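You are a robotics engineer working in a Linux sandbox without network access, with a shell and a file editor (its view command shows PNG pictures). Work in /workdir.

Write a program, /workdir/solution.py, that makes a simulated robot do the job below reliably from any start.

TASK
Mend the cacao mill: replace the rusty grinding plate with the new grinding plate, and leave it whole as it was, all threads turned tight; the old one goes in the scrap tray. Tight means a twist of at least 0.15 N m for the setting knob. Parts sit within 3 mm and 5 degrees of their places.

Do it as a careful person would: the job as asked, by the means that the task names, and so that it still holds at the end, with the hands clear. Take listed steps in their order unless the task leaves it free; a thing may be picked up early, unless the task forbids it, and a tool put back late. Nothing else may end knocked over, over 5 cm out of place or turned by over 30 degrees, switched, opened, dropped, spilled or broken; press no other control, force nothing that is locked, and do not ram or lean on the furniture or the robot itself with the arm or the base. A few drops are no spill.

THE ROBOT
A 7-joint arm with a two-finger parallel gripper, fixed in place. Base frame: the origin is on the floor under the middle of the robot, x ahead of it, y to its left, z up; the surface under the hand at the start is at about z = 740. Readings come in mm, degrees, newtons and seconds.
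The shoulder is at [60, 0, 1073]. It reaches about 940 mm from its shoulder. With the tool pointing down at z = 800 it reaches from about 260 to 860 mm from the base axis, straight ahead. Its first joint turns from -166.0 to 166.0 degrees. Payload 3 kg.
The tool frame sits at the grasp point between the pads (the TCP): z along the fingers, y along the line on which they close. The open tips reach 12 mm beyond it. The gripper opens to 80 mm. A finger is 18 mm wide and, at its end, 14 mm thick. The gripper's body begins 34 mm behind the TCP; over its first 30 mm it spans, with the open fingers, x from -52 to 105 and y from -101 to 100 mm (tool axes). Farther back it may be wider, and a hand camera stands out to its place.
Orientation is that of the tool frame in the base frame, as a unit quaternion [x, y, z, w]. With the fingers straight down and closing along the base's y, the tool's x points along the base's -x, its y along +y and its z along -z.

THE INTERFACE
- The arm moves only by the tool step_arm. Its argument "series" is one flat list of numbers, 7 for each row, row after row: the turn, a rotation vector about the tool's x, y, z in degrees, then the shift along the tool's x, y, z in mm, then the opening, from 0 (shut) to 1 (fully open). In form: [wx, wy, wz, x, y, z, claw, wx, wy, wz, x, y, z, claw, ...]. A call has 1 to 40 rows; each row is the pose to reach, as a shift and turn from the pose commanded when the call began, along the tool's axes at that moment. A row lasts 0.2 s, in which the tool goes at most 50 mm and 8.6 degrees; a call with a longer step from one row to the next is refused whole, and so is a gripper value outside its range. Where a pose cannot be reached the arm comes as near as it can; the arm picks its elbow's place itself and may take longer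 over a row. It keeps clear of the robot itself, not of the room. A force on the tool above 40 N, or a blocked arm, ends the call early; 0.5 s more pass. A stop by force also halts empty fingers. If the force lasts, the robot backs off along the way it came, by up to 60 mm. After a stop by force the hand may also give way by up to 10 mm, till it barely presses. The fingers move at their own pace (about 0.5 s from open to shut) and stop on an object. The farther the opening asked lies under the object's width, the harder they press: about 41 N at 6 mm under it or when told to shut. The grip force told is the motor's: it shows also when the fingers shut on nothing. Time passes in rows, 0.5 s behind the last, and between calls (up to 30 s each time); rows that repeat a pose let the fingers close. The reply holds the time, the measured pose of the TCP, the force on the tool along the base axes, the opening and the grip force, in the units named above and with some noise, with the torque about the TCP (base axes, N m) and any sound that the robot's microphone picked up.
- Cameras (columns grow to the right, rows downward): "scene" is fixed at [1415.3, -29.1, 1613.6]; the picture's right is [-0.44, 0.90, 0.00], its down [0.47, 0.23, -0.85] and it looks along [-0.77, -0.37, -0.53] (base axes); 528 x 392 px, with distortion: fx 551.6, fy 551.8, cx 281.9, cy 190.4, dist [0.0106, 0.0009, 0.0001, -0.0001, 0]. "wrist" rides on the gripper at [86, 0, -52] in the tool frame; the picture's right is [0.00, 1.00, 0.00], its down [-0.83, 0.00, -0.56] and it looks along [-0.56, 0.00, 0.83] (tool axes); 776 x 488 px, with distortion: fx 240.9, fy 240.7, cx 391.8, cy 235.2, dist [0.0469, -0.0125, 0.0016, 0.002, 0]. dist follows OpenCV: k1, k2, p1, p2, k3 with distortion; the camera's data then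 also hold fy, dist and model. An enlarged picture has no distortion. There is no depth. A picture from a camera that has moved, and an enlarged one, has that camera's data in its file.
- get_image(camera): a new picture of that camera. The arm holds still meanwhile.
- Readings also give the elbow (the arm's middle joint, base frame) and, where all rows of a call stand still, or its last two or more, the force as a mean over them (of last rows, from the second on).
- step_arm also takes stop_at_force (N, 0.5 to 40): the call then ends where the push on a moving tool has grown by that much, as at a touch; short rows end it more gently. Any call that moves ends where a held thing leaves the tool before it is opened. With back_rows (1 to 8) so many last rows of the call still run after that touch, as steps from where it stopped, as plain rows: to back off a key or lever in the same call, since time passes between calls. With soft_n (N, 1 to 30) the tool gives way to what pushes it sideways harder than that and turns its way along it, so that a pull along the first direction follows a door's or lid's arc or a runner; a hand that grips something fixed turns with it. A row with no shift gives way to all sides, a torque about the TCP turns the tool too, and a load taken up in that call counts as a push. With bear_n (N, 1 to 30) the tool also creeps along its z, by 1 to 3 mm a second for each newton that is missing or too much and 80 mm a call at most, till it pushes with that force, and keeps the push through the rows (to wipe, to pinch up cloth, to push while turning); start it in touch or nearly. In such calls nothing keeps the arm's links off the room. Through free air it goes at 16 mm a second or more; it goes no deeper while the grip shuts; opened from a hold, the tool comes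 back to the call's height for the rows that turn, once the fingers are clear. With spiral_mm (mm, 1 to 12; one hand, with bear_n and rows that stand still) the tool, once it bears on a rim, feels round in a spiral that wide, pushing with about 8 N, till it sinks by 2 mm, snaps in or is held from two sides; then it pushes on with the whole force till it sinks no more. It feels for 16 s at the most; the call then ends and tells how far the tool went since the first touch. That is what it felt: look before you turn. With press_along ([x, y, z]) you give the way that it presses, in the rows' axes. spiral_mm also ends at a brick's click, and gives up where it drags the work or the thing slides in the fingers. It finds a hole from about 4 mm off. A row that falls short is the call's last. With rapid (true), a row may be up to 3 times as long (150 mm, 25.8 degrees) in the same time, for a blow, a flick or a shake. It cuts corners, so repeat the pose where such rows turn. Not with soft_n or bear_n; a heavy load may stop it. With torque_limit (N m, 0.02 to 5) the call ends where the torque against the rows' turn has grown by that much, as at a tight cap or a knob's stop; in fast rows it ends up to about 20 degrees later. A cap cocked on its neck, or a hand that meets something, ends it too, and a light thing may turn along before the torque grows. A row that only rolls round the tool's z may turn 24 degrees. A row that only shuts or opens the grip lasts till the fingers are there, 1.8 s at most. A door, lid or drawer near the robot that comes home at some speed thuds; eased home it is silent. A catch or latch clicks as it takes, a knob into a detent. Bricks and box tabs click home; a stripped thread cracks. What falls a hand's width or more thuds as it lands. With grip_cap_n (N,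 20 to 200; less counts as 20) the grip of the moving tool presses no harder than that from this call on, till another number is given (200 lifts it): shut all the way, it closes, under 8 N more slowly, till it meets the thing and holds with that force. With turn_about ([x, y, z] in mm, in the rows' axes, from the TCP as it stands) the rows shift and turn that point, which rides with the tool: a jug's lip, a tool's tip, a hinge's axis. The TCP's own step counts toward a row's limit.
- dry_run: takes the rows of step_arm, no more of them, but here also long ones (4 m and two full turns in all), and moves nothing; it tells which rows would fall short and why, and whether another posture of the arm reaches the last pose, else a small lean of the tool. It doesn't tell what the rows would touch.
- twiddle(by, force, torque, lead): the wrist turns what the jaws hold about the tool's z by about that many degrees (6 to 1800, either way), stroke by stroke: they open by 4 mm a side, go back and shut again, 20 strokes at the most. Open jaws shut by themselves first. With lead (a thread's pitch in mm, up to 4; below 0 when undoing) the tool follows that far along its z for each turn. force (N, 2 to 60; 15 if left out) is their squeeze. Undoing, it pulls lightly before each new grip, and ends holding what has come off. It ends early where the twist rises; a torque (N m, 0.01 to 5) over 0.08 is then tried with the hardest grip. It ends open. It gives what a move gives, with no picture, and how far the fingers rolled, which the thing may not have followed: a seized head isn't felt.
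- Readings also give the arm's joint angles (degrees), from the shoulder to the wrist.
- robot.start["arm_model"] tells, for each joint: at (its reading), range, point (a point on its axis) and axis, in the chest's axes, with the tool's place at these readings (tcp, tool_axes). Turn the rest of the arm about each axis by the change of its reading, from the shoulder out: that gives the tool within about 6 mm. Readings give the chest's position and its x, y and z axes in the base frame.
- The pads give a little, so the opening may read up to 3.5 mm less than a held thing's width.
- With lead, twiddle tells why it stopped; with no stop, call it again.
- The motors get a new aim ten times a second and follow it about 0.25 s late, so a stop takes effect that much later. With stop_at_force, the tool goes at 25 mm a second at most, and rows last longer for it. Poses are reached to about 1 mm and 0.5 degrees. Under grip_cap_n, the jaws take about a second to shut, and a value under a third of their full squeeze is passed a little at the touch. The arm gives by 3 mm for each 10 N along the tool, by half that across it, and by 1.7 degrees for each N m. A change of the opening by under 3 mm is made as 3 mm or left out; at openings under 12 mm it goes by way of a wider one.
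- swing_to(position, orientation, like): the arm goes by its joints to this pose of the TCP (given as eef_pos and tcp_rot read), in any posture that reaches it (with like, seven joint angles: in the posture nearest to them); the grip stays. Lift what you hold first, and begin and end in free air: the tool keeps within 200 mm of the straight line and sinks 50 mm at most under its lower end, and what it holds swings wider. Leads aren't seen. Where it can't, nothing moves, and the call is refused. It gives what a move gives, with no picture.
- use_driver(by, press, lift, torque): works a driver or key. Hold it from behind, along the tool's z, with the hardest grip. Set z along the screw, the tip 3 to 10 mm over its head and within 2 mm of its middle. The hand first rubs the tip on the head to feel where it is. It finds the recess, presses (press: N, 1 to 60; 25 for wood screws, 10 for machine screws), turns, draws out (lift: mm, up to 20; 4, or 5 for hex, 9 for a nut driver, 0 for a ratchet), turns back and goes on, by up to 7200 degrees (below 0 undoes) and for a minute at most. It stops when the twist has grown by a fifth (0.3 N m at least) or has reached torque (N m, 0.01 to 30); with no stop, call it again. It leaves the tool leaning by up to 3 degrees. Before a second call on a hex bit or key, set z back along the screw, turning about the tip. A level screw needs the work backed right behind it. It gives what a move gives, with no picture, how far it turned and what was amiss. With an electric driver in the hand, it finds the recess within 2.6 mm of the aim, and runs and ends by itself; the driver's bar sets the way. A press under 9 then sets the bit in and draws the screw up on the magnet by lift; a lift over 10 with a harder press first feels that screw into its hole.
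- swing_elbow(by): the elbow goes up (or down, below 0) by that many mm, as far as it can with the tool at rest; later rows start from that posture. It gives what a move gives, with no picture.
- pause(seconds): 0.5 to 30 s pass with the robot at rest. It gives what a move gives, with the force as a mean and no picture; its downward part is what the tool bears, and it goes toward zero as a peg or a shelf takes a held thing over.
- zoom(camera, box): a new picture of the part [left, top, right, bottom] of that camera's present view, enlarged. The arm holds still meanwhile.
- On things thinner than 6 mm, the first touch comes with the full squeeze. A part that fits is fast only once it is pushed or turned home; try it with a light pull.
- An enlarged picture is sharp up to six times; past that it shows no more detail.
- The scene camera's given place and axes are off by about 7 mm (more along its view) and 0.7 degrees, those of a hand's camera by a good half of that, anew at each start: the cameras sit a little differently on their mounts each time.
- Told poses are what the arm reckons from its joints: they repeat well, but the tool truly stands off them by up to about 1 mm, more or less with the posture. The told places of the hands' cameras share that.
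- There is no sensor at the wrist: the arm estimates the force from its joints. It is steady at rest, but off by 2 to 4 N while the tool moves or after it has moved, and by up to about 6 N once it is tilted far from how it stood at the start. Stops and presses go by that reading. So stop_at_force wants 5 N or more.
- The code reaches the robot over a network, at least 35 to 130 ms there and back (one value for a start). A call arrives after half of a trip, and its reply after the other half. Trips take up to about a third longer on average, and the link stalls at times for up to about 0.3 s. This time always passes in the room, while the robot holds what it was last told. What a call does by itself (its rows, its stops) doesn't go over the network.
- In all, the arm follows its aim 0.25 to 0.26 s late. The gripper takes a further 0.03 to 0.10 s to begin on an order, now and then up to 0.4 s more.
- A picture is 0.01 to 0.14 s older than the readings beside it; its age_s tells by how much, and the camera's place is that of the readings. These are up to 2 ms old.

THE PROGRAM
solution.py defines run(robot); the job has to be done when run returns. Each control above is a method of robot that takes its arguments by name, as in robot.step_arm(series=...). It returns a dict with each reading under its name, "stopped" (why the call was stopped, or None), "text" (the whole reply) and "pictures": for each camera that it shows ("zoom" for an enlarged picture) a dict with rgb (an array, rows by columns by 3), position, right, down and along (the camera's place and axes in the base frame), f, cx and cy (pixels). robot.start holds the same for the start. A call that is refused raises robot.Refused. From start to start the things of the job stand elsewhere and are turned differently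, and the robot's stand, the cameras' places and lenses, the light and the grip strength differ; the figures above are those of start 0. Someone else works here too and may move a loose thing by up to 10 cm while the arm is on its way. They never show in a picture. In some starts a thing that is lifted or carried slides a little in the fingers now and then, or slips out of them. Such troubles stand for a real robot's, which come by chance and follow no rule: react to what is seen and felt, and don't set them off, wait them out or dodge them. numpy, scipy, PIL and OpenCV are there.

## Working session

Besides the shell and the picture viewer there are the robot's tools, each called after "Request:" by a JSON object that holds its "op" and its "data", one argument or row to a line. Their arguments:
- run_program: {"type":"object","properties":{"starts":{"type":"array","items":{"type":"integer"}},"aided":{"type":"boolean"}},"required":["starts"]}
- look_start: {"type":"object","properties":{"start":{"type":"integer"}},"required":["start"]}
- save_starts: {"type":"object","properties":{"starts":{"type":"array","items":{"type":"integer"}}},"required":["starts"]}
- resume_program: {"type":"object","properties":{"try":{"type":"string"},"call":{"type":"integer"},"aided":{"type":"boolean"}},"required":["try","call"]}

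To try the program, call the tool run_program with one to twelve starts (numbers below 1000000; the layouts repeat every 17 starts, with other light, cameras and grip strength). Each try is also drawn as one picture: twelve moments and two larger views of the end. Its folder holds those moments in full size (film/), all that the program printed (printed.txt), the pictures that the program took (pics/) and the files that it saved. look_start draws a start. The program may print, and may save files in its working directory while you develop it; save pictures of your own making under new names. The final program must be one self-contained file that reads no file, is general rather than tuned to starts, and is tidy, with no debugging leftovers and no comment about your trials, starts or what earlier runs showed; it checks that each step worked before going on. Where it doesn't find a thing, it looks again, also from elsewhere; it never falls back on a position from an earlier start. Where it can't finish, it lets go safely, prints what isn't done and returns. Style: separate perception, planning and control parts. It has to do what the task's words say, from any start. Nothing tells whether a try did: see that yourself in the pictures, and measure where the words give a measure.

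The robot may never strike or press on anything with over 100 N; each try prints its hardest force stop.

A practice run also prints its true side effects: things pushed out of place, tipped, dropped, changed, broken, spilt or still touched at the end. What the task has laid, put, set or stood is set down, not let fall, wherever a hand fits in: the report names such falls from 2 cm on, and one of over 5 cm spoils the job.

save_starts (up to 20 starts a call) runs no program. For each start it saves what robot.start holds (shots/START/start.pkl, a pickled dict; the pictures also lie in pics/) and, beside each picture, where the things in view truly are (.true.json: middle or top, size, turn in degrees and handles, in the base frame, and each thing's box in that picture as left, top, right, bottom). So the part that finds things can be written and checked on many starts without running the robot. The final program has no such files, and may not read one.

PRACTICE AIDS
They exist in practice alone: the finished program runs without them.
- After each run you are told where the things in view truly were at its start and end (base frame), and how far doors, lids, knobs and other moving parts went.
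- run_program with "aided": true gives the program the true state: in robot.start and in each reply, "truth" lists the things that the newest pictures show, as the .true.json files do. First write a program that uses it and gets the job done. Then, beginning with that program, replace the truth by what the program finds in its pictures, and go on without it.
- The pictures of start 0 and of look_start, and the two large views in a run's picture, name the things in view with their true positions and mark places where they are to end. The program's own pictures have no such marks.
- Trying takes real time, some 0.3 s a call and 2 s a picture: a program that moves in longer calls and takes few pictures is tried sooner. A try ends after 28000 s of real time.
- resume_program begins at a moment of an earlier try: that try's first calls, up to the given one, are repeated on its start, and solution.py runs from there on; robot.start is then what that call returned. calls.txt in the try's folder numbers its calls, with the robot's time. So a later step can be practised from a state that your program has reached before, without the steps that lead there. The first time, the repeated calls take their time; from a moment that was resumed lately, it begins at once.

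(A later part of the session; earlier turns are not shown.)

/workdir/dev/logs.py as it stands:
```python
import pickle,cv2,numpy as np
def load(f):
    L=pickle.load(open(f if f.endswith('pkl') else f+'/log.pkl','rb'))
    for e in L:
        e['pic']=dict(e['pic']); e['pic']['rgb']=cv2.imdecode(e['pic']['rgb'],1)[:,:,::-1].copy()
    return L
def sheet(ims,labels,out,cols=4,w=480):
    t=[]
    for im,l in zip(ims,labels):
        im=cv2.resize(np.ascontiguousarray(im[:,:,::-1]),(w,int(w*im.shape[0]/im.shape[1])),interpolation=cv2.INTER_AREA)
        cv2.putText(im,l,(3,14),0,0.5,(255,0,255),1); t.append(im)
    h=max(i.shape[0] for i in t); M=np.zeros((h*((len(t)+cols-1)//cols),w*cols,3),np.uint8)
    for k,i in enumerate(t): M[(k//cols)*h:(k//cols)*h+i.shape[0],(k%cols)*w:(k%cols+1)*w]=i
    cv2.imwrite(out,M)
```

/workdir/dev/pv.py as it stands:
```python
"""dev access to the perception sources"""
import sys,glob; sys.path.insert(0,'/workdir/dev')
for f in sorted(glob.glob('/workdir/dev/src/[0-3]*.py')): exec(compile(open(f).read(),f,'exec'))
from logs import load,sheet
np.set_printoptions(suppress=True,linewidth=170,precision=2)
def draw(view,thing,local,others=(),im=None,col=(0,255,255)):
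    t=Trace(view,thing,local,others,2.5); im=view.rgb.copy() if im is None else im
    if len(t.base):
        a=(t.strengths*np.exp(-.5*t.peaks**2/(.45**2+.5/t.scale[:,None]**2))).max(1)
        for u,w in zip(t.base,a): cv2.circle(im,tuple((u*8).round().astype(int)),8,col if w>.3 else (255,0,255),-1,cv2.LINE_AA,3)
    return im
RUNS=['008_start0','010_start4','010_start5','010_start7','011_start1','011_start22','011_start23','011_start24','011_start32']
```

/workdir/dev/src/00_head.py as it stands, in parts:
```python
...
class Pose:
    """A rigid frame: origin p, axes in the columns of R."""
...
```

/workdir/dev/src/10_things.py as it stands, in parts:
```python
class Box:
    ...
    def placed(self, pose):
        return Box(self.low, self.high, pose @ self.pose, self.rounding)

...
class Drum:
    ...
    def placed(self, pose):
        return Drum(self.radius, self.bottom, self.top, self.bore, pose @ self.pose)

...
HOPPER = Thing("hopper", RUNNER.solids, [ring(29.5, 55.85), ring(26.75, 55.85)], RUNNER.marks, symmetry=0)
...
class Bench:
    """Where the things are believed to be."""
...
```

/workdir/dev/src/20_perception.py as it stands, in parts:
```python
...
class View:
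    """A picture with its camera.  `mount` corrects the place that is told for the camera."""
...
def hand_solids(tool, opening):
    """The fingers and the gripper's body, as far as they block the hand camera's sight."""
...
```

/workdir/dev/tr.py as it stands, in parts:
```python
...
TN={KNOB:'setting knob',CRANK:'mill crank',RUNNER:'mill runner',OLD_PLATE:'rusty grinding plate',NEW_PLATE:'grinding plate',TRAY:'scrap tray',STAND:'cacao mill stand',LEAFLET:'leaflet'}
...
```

```bash
cd /workdir; head -75 runs/014_start32/trace.txt | cut -c1-200; cat >> dev/tr.py <<'E'
BY={t.name:t for t in (*TN,HOPPER)}
def rlog(r): return load(glob.glob(f'/workdir/runs/{r}*')[0] if not r.startswith('/') else r)
def eview(e,load=True):
    T=Pose(e['p'],e['R']); near=hand_solids(T,e['opening'])
    if e['held'] and load: near+=BY[e['held'][0]].placed(T@Pose(*e['held'][1:]))
    return View(e['pic'],Pose(*e['mount']),near,e['cast'])
def ebench(e):
    b=Bench(); b.where={BY[n]:Pose(*P) for n,P in e['where'].items()}; b.board=e['board']; b.level=e['level']; return b
E
```

```text
   0.0 mill [ 704. -472.  752.] 10 crank -175 leaflet (array([ 644. , -658.8,  739.7]), -4) [ 1.5 -1.1]
  10.0   at [ 680.2 -431.9 1109.6] [-60.  -0.  -0.] q [-36.  46.   2.  44.  -2.  90.  26.] gap 288
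  10.0 mill [ 702. -462.  752.] 0 crank -175 leaflet (array([ 663.5, -647.6,  738.7]), -5) [ 2.9 -2.4]
  10.0   measure mill's stand err [ 0.9 -0.9 -0. ] yaw 0.3 tilt 0/0 sup 0.53 #1
  19.8   at [ 540.6 -563.7  875.4] [-150.  -40.    0.] q [-62.  49.   6.  79.  42.  59.  68.] gap 88
  26.4   at [ 710.4 -475.5  979.3] [-60.  15.  -0.] q [-34.  46.  -1.  67.  -7.  54.  29.] gap 151
  30.2   at [ 713.9 -465.8  979.6] [15. 15. -0.] q [-51.  51.  23.  60.  -7.  62. -50.] gap 150
  34.5   at [ 705.9 -400.6  969.6] [90.  0.  0.] q [ -49.   49.   28.   64.  -22.   72. -112.] gap 153
  34.5 calibrated [ 0.3  0.2 -7.7] [-0.1 -0.2 -0.2] err [-0.4  0.4  0.4] yaw 0.3 tilt 0/0 752.3630726054909 0.6726084088666934
  42.6   at [ 680.9 -426.5 1109. ] [-60.  -0.  -0.] q [-38.  45.   6.  46.  -4.  89.  27.] gap 286
  42.6 mill [ 704.6 -466.6  752.4] 0 crank -175 leaflet (array([ 660. , -648.4,  743.4]), -5) [ 2.9 -2.5]
  42.6 FIND crank
  42.6   measure crank NONE true [665.0, -467.0, 898.0] yaw -180.0 tilt 2 sup 0.41 #12
  42.6   measure crank NONE true [665.0, -467.0, 898.0] yaw -180.0 tilt 2 sup 0.31 #13
  42.6   measure crank NONE true [665.0, -467.0, 898.0] yaw -180.0 tilt 2 sup 0.11 #14
  42.6   measure crank NONE true [665.0, -467.0, 898.0] yaw -180.0 tilt 2 sup 0.20 #15
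  42.6   measure crank NONE true [665.0, -467.0, 898.0] yaw -180.0 tilt 2 sup 0.13 #16
  51.7   at [ 710.9 -476.7  970.3] [-60.  15.   0.] q [-38.  47.   4.  66. -12.  53.  30.] gap 143
  51.7   measure crank NONE true [665.0, -467.0, 898.0] yaw -180.0 tilt 2 sup 0.39 #18
  51.7   measure crank NONE true [665.0, -467.0, 898.0] yaw -180.0 tilt 2 sup 0.11 #19
  51.7   measure crank NONE true [665.0, -467.0, 898.0] yaw -180.0 tilt 2 sup 0.17 #20
  51.7   measure crank NONE true [665.0, -467.0, 898.0] yaw -180.0 tilt 2 sup 0.14 #21
  51.7   measure crank NONE true [665.0, -467.0, 898.0] yaw -180.0 tilt 2 sup 0.11 #22
  61.7   at [ 704.7 -398.9  959.4] [90.  0.  0.] q [ -52.   50.   32.   66.  -26.   71. -110.] gap 144
  61.7   measure crank NONE true [665.0, -467.0, 898.0] yaw -180.0 tilt 2 sup 0.32 #24
  61.7   measure crank NONE true [665.0, -467.0, 898.0] yaw -180.0 tilt 2 sup 0.05 #25
  61.7   measure crank NONE true [665.0, -467.0, 898.0] yaw -180.0 tilt 2 sup 0.20 #26
  61.7   measure crank NONE true [665.0, -467.0, 898.0] yaw -180.0 tilt 2 sup 0.19 #27
  61.7   measure crank NONE true [665.0, -467.0, 898.0] yaw -180.0 tilt 2 sup 0.14 #28
  76.1   at [ 457.7 -609.4 1005.1] [-150.  -40.    0.] q [-68.  39.   3.  75.  39.  75.  70.] gap 122
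  76.1   measure crank err [79.4  1.2  1.3] yaw -179.5 tilt 1/2 sup 0.64 #30
  76.1 FIND scrap tray
  76.1   measure scrap tray err [-0.3 -1.6 -1. ] yaw 0.3 tilt 0/0 sup 0.65 #32
  76.1 FIND new plate
  76.1   measure new plate NONE true [570.0, -486.0, 760.0] yaw 84.0 tilt 0 sup 0.85 #34
  76.1   measure new plate err [-0.5 -0.8  0.6] yaw 1.0 tilt 0/0 sup 0.82 #35
  76.1 FETCH setting knob
  85.3   at [ 703.9 -466.6  959.2] [-120.    0.    0.] q [-34.  60.  -5.  42.   4.  78.  83.] gap 135
  85.3   measure setting knob err [ 0.6 -0.   0.6] yaw -0.0 tilt 0/0 sup 0.69 #36
  90.8   feel True [-0.3 -0.1 -0.3] [-0.1 -0.3  3.1]
  96.0   measure setting knob err [ 0.4 -0.1  0.4] yaw 0.0 tilt 0/0 sup 0.71 #37
 105.6   measure setting knob err [0.4 0.6 0.5] yaw -0.0 tilt 0/0 sup 0.73 #38
 141.9   twiddle -360  [ 705.2 -466.2  915.8] [ 1.7 -0.8  3.7] [ -44.   62.   18.   45.  -16.   74. -134.]
 147.9   measure setting knob err [0.3 0.6 0.5] yaw 0.0 tilt 0/0 sup 0.75 #39
 177.2   twiddle -360  [ 705.1 -465.9  917.6] [-0.7 -3.   0.4] [ -42.   62.   14.   45.  -13.   74. -136.]
 183.1   measure setting knob err [0.4 0.7 0.8] yaw 0.0 tilt 0/0 sup 0.74 #40
 208.1   twiddle -360  [ 705.5 -466.5  918. ] [ 0.7 -2.3  3. ] [ -41.   63.   12.   43.  -11.   76. -138.]
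 214.7   measure setting knob err [0.5 0.8 0.9] yaw 0.0 tilt 0/0 sup 0.76 #41
 240.4   twiddle -360  [ 705.3 -465.9  918.8] [1.2 1.  0.6] [ -41.   62.   11.   44.  -10.   75. -137.]
 246.8   measure setting knob err [0.5 0.5 0.4] yaw -0.0 tilt 0/0 sup 0.74 #42
 271.6   twiddle -360  [ 705.5 -466.6  921. ] [ 0.9 -2.4  3.2] [ -40.   62.   11.   43.  -10.   76. -138.]
 278.0   measure setting knob err [0.5 0.2 0.6] yaw -0.0 tilt 0/0 sup 0.75 #43
 307.1   twiddle -360  [ 705.3 -465.8  922.5] [-0.1 -3.1  1.1] [ -40.   61.   10.   44.  -10.   75. -138.]
 313.2   measure setting knob err [0.5 0.6 0.9] yaw 0.0 tilt 0/0 sup 0.75 #44
 323.6    !! it has come off its thread and is still held [] [704.8, -466.5, 927.2] [2.7, -1.5, 0.6] [-43.7, 61.3, 17.4, 45.3, -15.7, 74.9, -185.2]
 323.6   twiddle -360 it has come off its thread and is still held [ 704.8 -466.5  927.2] [ 2.7 -1.5  0.6] [ -44.   61.   17.   45.  -16.   75. -185.]
 325.0   shut 26.4 [ 2.7 -1.6  0.6]
 327.3   held setting knob err [-0.3  0.3  1.1] yaw 0.0 tilt 0/0 ('slid', array([0.7, 0. , 0. ]), 0.0) sup 0.73 #45
 327.3 PARK 
 330.8   at [ 583.4 -326.7  818.5] [154.  -0.  -0.] q [ -50.   35.   19.  112.  -18.   36. -174.] gap 126
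 330.8   held setting knob err [0.2 1.  0.4] yaw 0.0 tilt 0/0 ('slid', array([ 0.1,  0. , -0. ]), 0.0) sup 0.73 #47
 336.3   feel False [ 0.1 -0.4 16.5] [ 0.  -0.4  2.1]
 339.6   measure setting knob err [-0.3 -0.4  0.9] yaw -0.0 tilt 0/0 sup 0.66 #48
 339.6 FETCH crank
 346.9   at [ 705.2 -465.2  934.2] [ 1. -0. -0.] q [-34.  60.  -3.  44.   2.  75. -37.] gap 121
 346.9   measure crank err [78.8  0.8  5.9] yaw -179.4 tilt 5/5 sup 0.49 #49
 351.2   feel True [0.2 0.6 0.5] [ 1.2 -1.9  1.1]
 356.4   measure crank err [78.8  1.1  6.8] yaw -179.2 tilt 5/5 sup 0.61 #50
 361.7   shut 29.8 [ 1.2 -0.9  1.8]
 364.0   held crank err [78.8  1.   6.8] yaw -179.0 tilt 5/5 ('slid', array([ 1.2,  0. , -0.5]), 0.0) sup 0.50 #51
 364.0 PARK 
 368.6   at [ 746.2 -326.7  821.4] [ 1. -5. -0.] q [-23.  60.  -3.  61.   0.  64. -26.] gap 102
 368.6   NOT BARE sup 0.00 #52
 373.8   at [ 426.1 -306.4  821.7] [ 1. -5. -0.] q [-31.  17.  -8. 139.  -2.  28. -38.] gap 154
 373.8   NOT BARE sup 0.00 #53
```

```bash
cd /workdir && wc -l dev/src/*.py && cat dev/src/00_head.py dev/src/10_things.py
```

```text
  122 dev/src/00_head.py
  286 dev/src/10_things.py
  400 dev/src/20_perception.py
  306 dev/src/30_planning.py
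  109 dev/src/40_control.py
  417 dev/src/50_task.py
 1640 total
"""Mend the cacao mill: swap the rusty grinding plate for the new one.

The mill is a stack on a fixed spindle: plate, runner (which carries the hopper), crank and
setting knob.  The upper parts are taken off and parked on the work board, the plates are
exchanged with the hand leaning so that the spindle passes between the gripper and its
camera, and the stack is rebuilt.  Lengths are in mm, angles in degrees, forces in N.
"""
import contextlib
import functools
import itertools
import math
from dataclasses import dataclass, field

import cv2
import numpy as np
from scipy.spatial import ConvexHull
from scipy.spatial.transform import Rotation


class Trouble(Exception):
    """A step could not be done."""


class Slipped(Trouble):
    """The held part has left the fingers."""

    def __init__(self, part, pose):
        super().__init__(f"the {part.name} slipped out of the fingers")
        self.part, self.pose = part, pose


# =============================================================================================
# Geometry
# =============================================================================================

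UP = np.array([0.0, 0.0, 1.0])


def turn(axis, degrees):
    return Rotation.from_euler(axis, degrees, degrees=True).as_matrix()


def wrap(angle, period=360.0):
    return (angle + period / 2) % period - period / 2


def heading(yaw):
    return np.array([math.cos(math.radians(yaw)), math.sin(math.radians(yaw)), 0.0])


def azimuth(vector):
    return math.degrees(math.atan2(vector[1], vector[0]))


def unit(vectors):
    return vectors / np.maximum(np.linalg.norm(vectors, axis=-1, keepdims=True), 1e-9)


def apart(a, b):
    """Level distance between two points."""
    return float(np.hypot(a[0] - b[0], a[1] - b[1]))


def grid(centre, radius, step):
    """Points on a level disc."""
    ticks = np.arange(-radius, radius + 1, step)
    points = np.array([(x, y, 0) for x in ticks for y in ticks], float)
    return centre + points[np.hypot(points[:, 0], points[:, 1]) <= radius]


class Pose:
    """A rigid frame: origin p, axes in the columns of R."""

    def __init__(self, p=(0, 0, 0), R=None):
        self.p = np.array(p, float)
        self.R = np.eye(3) if R is None else np.array(R, float)

    @classmethod
    def level(cls, p, yaw):
        return cls(p, turn("z", yaw))

    @classmethod
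    def hand(cls, p, yaw, lean=0.0, roll=0.0):
        """A tool pose, fingers down.  The camera faces `yaw`; a negative lean raises it."""
        return cls(p, turn("ZYX", [yaw, -lean, roll]) @ turn("y", 180))

    def __matmul__(self, other):
        if isinstance(other, Pose):
            return Pose(self.p + self.R @ other.p, self.R @ other.R)
        return np.asarray(other, float) @ self.R.T + self.p

    def inverse(self):
        return Pose(-self.R.T @ self.p, self.R.T)

    def shifted(self, by):
        return Pose(self.p + by, self.R)

    def raised(self, by):
        return Pose(self.p + by * UP, self.R)

    def nudged(self, change):
        """Shifted by (x, y, z) and turned by a rotation vector, both in its own axes."""
        return self @ Pose(change[:3], Rotation.from_rotvec(change[3:], degrees=True).as_matrix())

    def angle_to(self, other):
        return math.degrees(Rotation.from_matrix(self.R.T @ other.R).magnitude())

    @property
    def yaw(self):
        return azimuth(self.R[:, 0])

    @property
    def tilt(self):
        return math.degrees(math.acos(np.clip(self.R[2, 2], -1, 1)))

    @property
    def hand_angles(self):
        """Yaw, lean and roll of a tool pose."""
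        angles = Rotation.from_matrix(self.R @ turn("y", -180)).as_euler("ZYX", degrees=True)
        return angles * [1, -1, 1]


class Box:
    """A box, grown by `rounding` on every side."""

    def __init__(self, low, high, pose=Pose(), rounding=0.0):
        self.low, self.high = np.array(low, float), np.array(high, float)
        self.pose, self.rounding = pose, rounding

    def placed(self, pose):
        return Box(self.low, self.high, pose @ self.pose, self.rounding)

    def corners(self):
        return self.pose @ list(itertools.product(*zip(self.low, self.high)))

    def distance(self, points):
        local = (points - self.pose.p) @ self.pose.R
        out = np.maximum(self.low - local, local - self.high)
        outside = np.linalg.norm(np.maximum(out, 0), axis=-1)
        return outside + np.minimum(out.max(axis=-1), 0) - self.rounding


class Drum:
    """A cylinder about its frame's z, hollow where it has a bore."""

    def __init__(self, radius, bottom, top, bore=0.0, pose=Pose()):
        self.radius, self.bottom, self.top, self.bore, self.pose = radius, bottom, top, bore, pose

    def placed(self, pose):
        return Drum(self.radius, self.bottom, self.top, self.bore, pose @ self.pose)

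    def corners(self):
        return self.pose @ dots(ring(self.radius, self.bottom), ring(self.radius, self.top))

    def distance(self, points):
        local = (points - self.pose.p) @ self.pose.R
        r, z = np.hypot(local[..., 0], local[..., 1]), local[..., 2]
        side = np.maximum(r - self.radius, self.bore - r) if self.bore else r - self.radius
        end = np.maximum(z - self.top, self.bottom - z)
        outside = np.hypot(np.maximum(side, 0), np.maximum(end, 0))
        return outside + np.minimum(np.maximum(side, end), 0)


def line(a, b, radius=0.0, step=1.5):
    """Rows of (point, tangent, radius) along an edge; with a radius, along a round bar."""
    a, b = np.array(a, float), np.array(b, float)
    count = max(2, round(np.linalg.norm(b - a) / step))
    shares = (np.arange(count)[:, None] + 0.5) / count
    return np.hstack([a + shares * (b - a), np.tile([*unit(b - a), radius], (count, 1))])


def square(half, z, radius=0.0, step=1.5):
    corners = [(half, half, z), (-half, half, z), (-half, -half, z), (half, -half, z)]
    return np.vstack([line(corners[k - 1], corners[k], radius, step) for k in range(4)])


def ring(radius, z, x=0.0, step=2.0):
    angles = np.linspace(0, 2 * math.pi, round(2 * math.pi * radius / step), endpoint=False)
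    cos, sin, zero = np.cos(angles), np.sin(angles), 0 * angles
    return np.column_stack([x + radius * cos, radius * sin, zero + z, -sin, cos, zero, zero])


def sides(radius, bottom, top, x=0.0, step=1.5):
    return line((x, 0, bottom), (x, 0, top), radius, step)


def uprights(half, bottom, top, radius):
    return np.vstack([line((x, y, bottom), (x, y, top), radius)
                      for x in (-half, half) for y in (-half, half)])


def dots(*edges, count=24):
    """A few points, spread evenly along the edges."""
    points = np.vstack(edges)[:, :3]
    return points[np.linspace(0, len(points), count, endpoint=False).astype(int)]


# =============================================================================================
# The things of the job.  Each has its origin under its axis, and z up as it sits on the mill.
# =============================================================================================

CAMERA_AT = np.array([86.0, 0.0, -52.0])
TABLE_Z, BOARD_THICKNESS, TRAY_FLOOR, STAND_DECK = 740.0, 12.0, 4.0, 11.0
SPINDLE_TOP, KNOB_THREAD, THREAD_PITCH = 156.0, 7.5, 1.25

# Hues: the logarithms of red and of blue over green; before them, where it counts, that of lightness.
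WOOD, GREEN, YELLOW, GREY = (0.17, -0.3), (-0.45, -0.25), (0.1, -0.9), (0.0, 0.03)
RED, RUST, DARK = (0.9, 0.05), (0.5, -0.2), (2.7, 0.2, 0.0)


@dataclass(eq=False)
class Thing:
    name: str
    solids: list
    edges: list                 # its outline in pictures
    marks: list                 # (hue, points that have it, points that don't)
    symmetry: float = 90.0      # the turn about z that leaves it the same; 0 for any
    seat: float = 0.0           # height of its origin on the mill, over the board
    grip_height: float = 0.0
    width: float = 0.0          # between the fingers
    grip_yaws: tuple = ()
    leans: tuple = (0,)
    balls: list = field(default_factory=list)
    footprint: list = field(default_factory=list)

    def outline(self, eye):
        """Points and tangents of the edges; round bars show theirs where the sight grazes them."""
        rows = np.vstack(self.edges)
        rows = np.vstack([rows, rows[rows[:, 6] > 0] * [1, 1, 1, 1, 1, 1, -1]])
        points, tangents, radii = rows[:, :3], rows[:, 3:6], rows[:, 6:]
        aside = np.cross(tangents, eye - points)
        sine = np.clip(radii / (np.linalg.norm(aside, axis=1, keepdims=True) + 1e-6), -1, 1)
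        toward = np.cross(unit(aside), tangents)
        return points + radii * (unit(aside) * np.sqrt(1 - sine ** 2) + toward * sine), tangents

    def placed(self, pose):
        return [solid.placed(pose) for solid in self.solids]

    def bounds(self):
        """The lowest and the highest corner of a box round it."""
        corners = np.vstack([solid.corners() for solid in self.solids])
        return np.array([corners.min(axis=0), corners.max(axis=0)])

    @property
    def opening(self):
        """How wide the fingers come at it."""
        return min(80.0, self.width + 24)


def plate(name, hue, height):
    return Thing(
        name, [Drum(27.9, 0, height - 0.1)],
        [ring(27.9, 0), ring(27.9, height), sides(27.9, 1, 14), square(9.45, height, step=1)],
        [(hue, dots(ring(18, height), ring(24, height)), dots(ring(42, 6)))],
        seat=46, grip_height=17, width=55.4, grip_yaws=ANY_YAW, leans=(-42,),
        balls=[(x, y, 8, 13) for x, y in ((17, 0), (-17, 0), (0, 17), (0, -17))],
        footprint=[(0, 0, 28)])


def face(half, low, high):
    """The edges of a rectangle on the leaflet's leaning face."""
    corners = LEAFLET_FACE @ [(-half, 0, low), (half, 0, low), (half, 0, high), (-half, 0, high)]
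    return np.vstack([line(corners[k - 1], corners[k], step=6) for k in range(4)])


ANY_YAW = tuple(range(0, 360, 15))
LEAFLET_FACE = Pose((0, 0, 0), turn("x", 28))
LEAFLET = Thing(
    "leaflet", [Box((-209, -12, 1), (209, -0.5, 299), LEAFLET_FACE), Box((-209, -200, 0), (209, -70, 130))],
    [face(210, 0, 300)],
    [(GREY, dots(face(200, 10, 290), face(185, 20, 150), count=80), dots(face(228, -18, 318), count=40)),
     (GREEN, dots(line((-230, 18, 0), (230, 18, 0)), line((232, 0, 0), (232, -60, 0)),
                  line((-232, 0, 0), (-232, -60, 0))), dots(face(195, 12, 25), count=40))],
    symmetry=360)
TRAY = Thing(
    "scrap tray",
    [Box((57.2, -58, 0), (59.8, 58, 19.8), Pose.level((0, 0, 0), side)) for side in range(0, 360, 90)],
    [square(60, 20, step=3), square(57, 20, step=3), square(59, 0, step=3)],
    [(YELLOW, dots(square(52, 8), square(30, 4), count=48), dots(square(76, 8), count=32))])
STAND = Thing(
    "mill's stand",
    [Box((-70.4, -70.4, 4.2), (70.4, 70.4, 7.1), rounding=4.2), Drum(63.5, 0, 24.9, bore=60.3),
     Drum(24, 0, 46), Drum(3.8, 0, 155.3)],
    [square(70.4, 4.2, 4.2, step=4), square(70.4, 7.1, 4.2, step=4), ring(63.5, 24.9, step=4),
     ring(60.3, 24.9, step=4), sides(4, 66, 140, step=3), ring(3, SPINDLE_TOP, step=1)],
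    [(GREEN, dots(square(66, 10), ring(50, 11), count=48), dots(square(90, 3), count=32))])
KNOB = Thing(
    "setting knob", [Drum(13.9, 11.4, 22), Drum(12.9, 11.4, 23.9), Drum(12.7, 0, 2.85), Drum(8, 0, 11.4)],
    [ring(14.2, 11.4, step=1.2), ring(13, 24, step=1.2), sides(14.6, 12.4, 21, step=1),
     ring(13, 0, step=1.2), ring(12.7, 2.85, step=1.2)],
    [(RED, dots(ring(5, 20), ring(9, 18)), dots(ring(28, 16)))],
    symmetry=0, seat=141, grip_height=21, width=28.3, grip_yaws=ANY_YAW,
    balls=[(0, 0, 12, 17)], footprint=[(0, 0, 15)])
CRANK = Thing(
    "crank",
    [Box((-14.55, -14.55, 0.4), (14.55, 14.55, 14.8), rounding=0.4), Box((15, -7.9, 0), (87, 7.9, 5.1)),
     Drum(11.4, 8, 45, pose=Pose((82.1, 0, 0)))],
    [square(14.55, 0.4, 0.4), square(14.55, 14.8, 0.4), square(8.66, 15.2), uprights(14.55, 1, 15, 0.4),
     sides(11.5, 16, 38, 82.1),
     *(line((16, y, z), (84, y, z), step=2.5) for y in (-7.9, 7.9) for z in (0, 5.1))],
    [(GREY, dots(square(12, 14), line((18, -3, 5), (64, -3, 5)), line((18, 3, 5), (64, 3, 5)), count=32),
      dots(line((-20, -27, 5), (64, -20, 5)), line((-20, 27, 5), (64, 20, 5))))],
    symmetry=360, seat=125, grip_height=14, width=29.4, grip_yaws=(0, 180),
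    balls=[(0, 0, 12, 20), (30, 0, 5, 10), (55, 0, 5, 10), (81, 0, 10, 15), (81, 0, 35, 15)],
    footprint=[(0, 0, 21), (42, 0, 14), (81, 0, 14)])
RUNNER = Thing(
    "runner",
    [Drum(27.9, 0, 15.2), Drum(21, 16, 42), Drum(26, 36, 48, bore=20), Drum(29.2, 47, 55.8, bore=26.75),
     Drum(12, 0, 61.3), Box((-7, -7, 60), (7, 7, 73.8), rounding=1)],
    [ring(27.9, 0), ring(27.9, 15.2), sides(27.9, 0, 15.2), ring(12.05, 61.3),
     square(7, 73.8, 1, step=1), ring(5, 74.8, step=1.2), uprights(7, 64, 74, 1)],
    [(DARK, dots(ring(23, 56), ring(16, 56)), dots(ring(42, 56)))],
    seat=62, grip_height=76, width=15.7, grip_yaws=(0, 90, 180, 270), leans=(0, 10, -10, 18, -18),
    balls=[(x, y, z, 16) for x, y in ((16, 0), (-16, 0), (0, 16), (0, -16)) for z in (14, 42)],
    footprint=[(0, 0, 30)])
HOPPER = Thing("hopper", RUNNER.solids, [ring(29.5, 55.85), ring(26.75, 55.85)], RUNNER.marks, symmetry=0)
OLD_PLATE = plate("rusty plate", RUST, 15.4)
NEW_PLATE = plate("new plate", GREY, 14.85)
PLATES = (OLD_PLATE, NEW_PLATE)


class Bench:
    """Where the things are believed to be."""

    HOVER = 45.0

    def __init__(self):
        self.where = {}
        self.level = TABLE_Z + BOARD_THICKNESS
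        self.board = None           # rows of (outward direction, offset) for the board's edges
        self.crank_turn = 0.0       # against the stand, as it was found

    @property
    def table(self):
        return Box((-2e3, -2e3, 0), (2e3, 2e3, self.level))

    def obstacles(self, ignore=()):
        return [solid for thing, pose in self.where.items() if thing not in ignore
                for solid in thing.placed(pose)]

    def margins(self, points):
        """How far inside each of the board's edges the points lie."""
        return -(points[..., :2] @ self.board[:, :2].T + self.board[:, 2])

    def on_spindle(self, pose):
        return apart(pose.p, self.where[STAND].p) < 10

    def in_tray(self, pose):
        return TRAY in self.where and np.abs(self.where[TRAY].inverse() @ pose.p)[:2].max() < 45

    @property
    def mill(self):
        """The stand and the parts that are on it."""
        return [thing for thing, pose in self.where.items() if self.on_spindle(pose)]

    def note(self, thing, pose):
        """Takes a new sighting in; the stand carries its parts along."""
        if thing is STAND and STAND in self.where:
            motion = pose @ self.where[STAND].inverse()
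            self.where.update({part: motion @ self.where[part] for part in self.mill})
        self.where[thing] = pose

    def seats(self, part):
        """The poses in which a part sits right on the mill."""
        stand = self.where[STAND]
        yaw = stand.yaw + self.crank_turn
        if part is CRANK and RUNNER in self.where:
            yaw += wrap(self.where[RUNNER].yaw - yaw, 90)
        yaws = [yaw] if part in (CRANK, RUNNER) else stand.yaw + np.arange(0, 360, 90)
        return [Pose.level(stand.p + part.seat * UP, yaw) for yaw in yaws]

    def is_seated(self, part):
        pose = self.where[part]
        return pose.tilt < 8 and self.on_spindle(pose) and any(
            abs(pose.p[2] - seat.p[2]) < 2.5 and (part is KNOB or abs(wrap(pose.yaw - seat.yaw)) < 8)
            for seat in self.seats(part))

    def headroom(self, part, pose):
        """How far a part at this pose has to rise before it may move sideways."""
        if self.on_spindle(pose):
            return max(self.HOVER, self.level + SPINDLE_TOP + 12 - pose.p[2])
        return max(self.HOVER, part.bounds[1, 2] - part.grip_height + 25)

    def rests(self, thing, guess):
        """The poses in which a thing that shows about at `guess` can be lying."""
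        def level(z):
            return Pose.level((*guess.p[:2], z), guess.yaw)

        if thing in (STAND, LEAFLET):
            return [guess]
        if self.on_spindle(guess):
            return [level(self.level + thing.seat + rise) for rise in (0, 7, 14, 21)]
        if thing is not TRAY and self.in_tray(guess):
            return [level(self.level + TRAY_FLOOR)]
        if apart(guess.p, self.where[STAND].p) < 70:
            return [level(self.level + STAND_DECK)]
        margins, radius = self.margins(guess.p), thing.bounds[1, 1]
        inside, outward = margins.min(), np.r_[self.board[margins.argmin(), :2], 0]
        poses = [level(self.level)] * int(inside > -10)
        poses += [level(self.level - BOARD_THICKNESS)] * int(inside < 10 - radius)
        if -radius - 10 < inside < 10 and radius > 20:
            sine = BOARD_THICKNESS / (radius + np.clip(-inside, 0, radius))
            tilt = Rotation.from_rotvec(math.asin(sine) * np.cross(UP, outward)).as_matrix()
            poses.append(Pose(level(self.level - BOARD_THICKNESS + radius * sine).p, tilt @ guess.R))
        return poses
```

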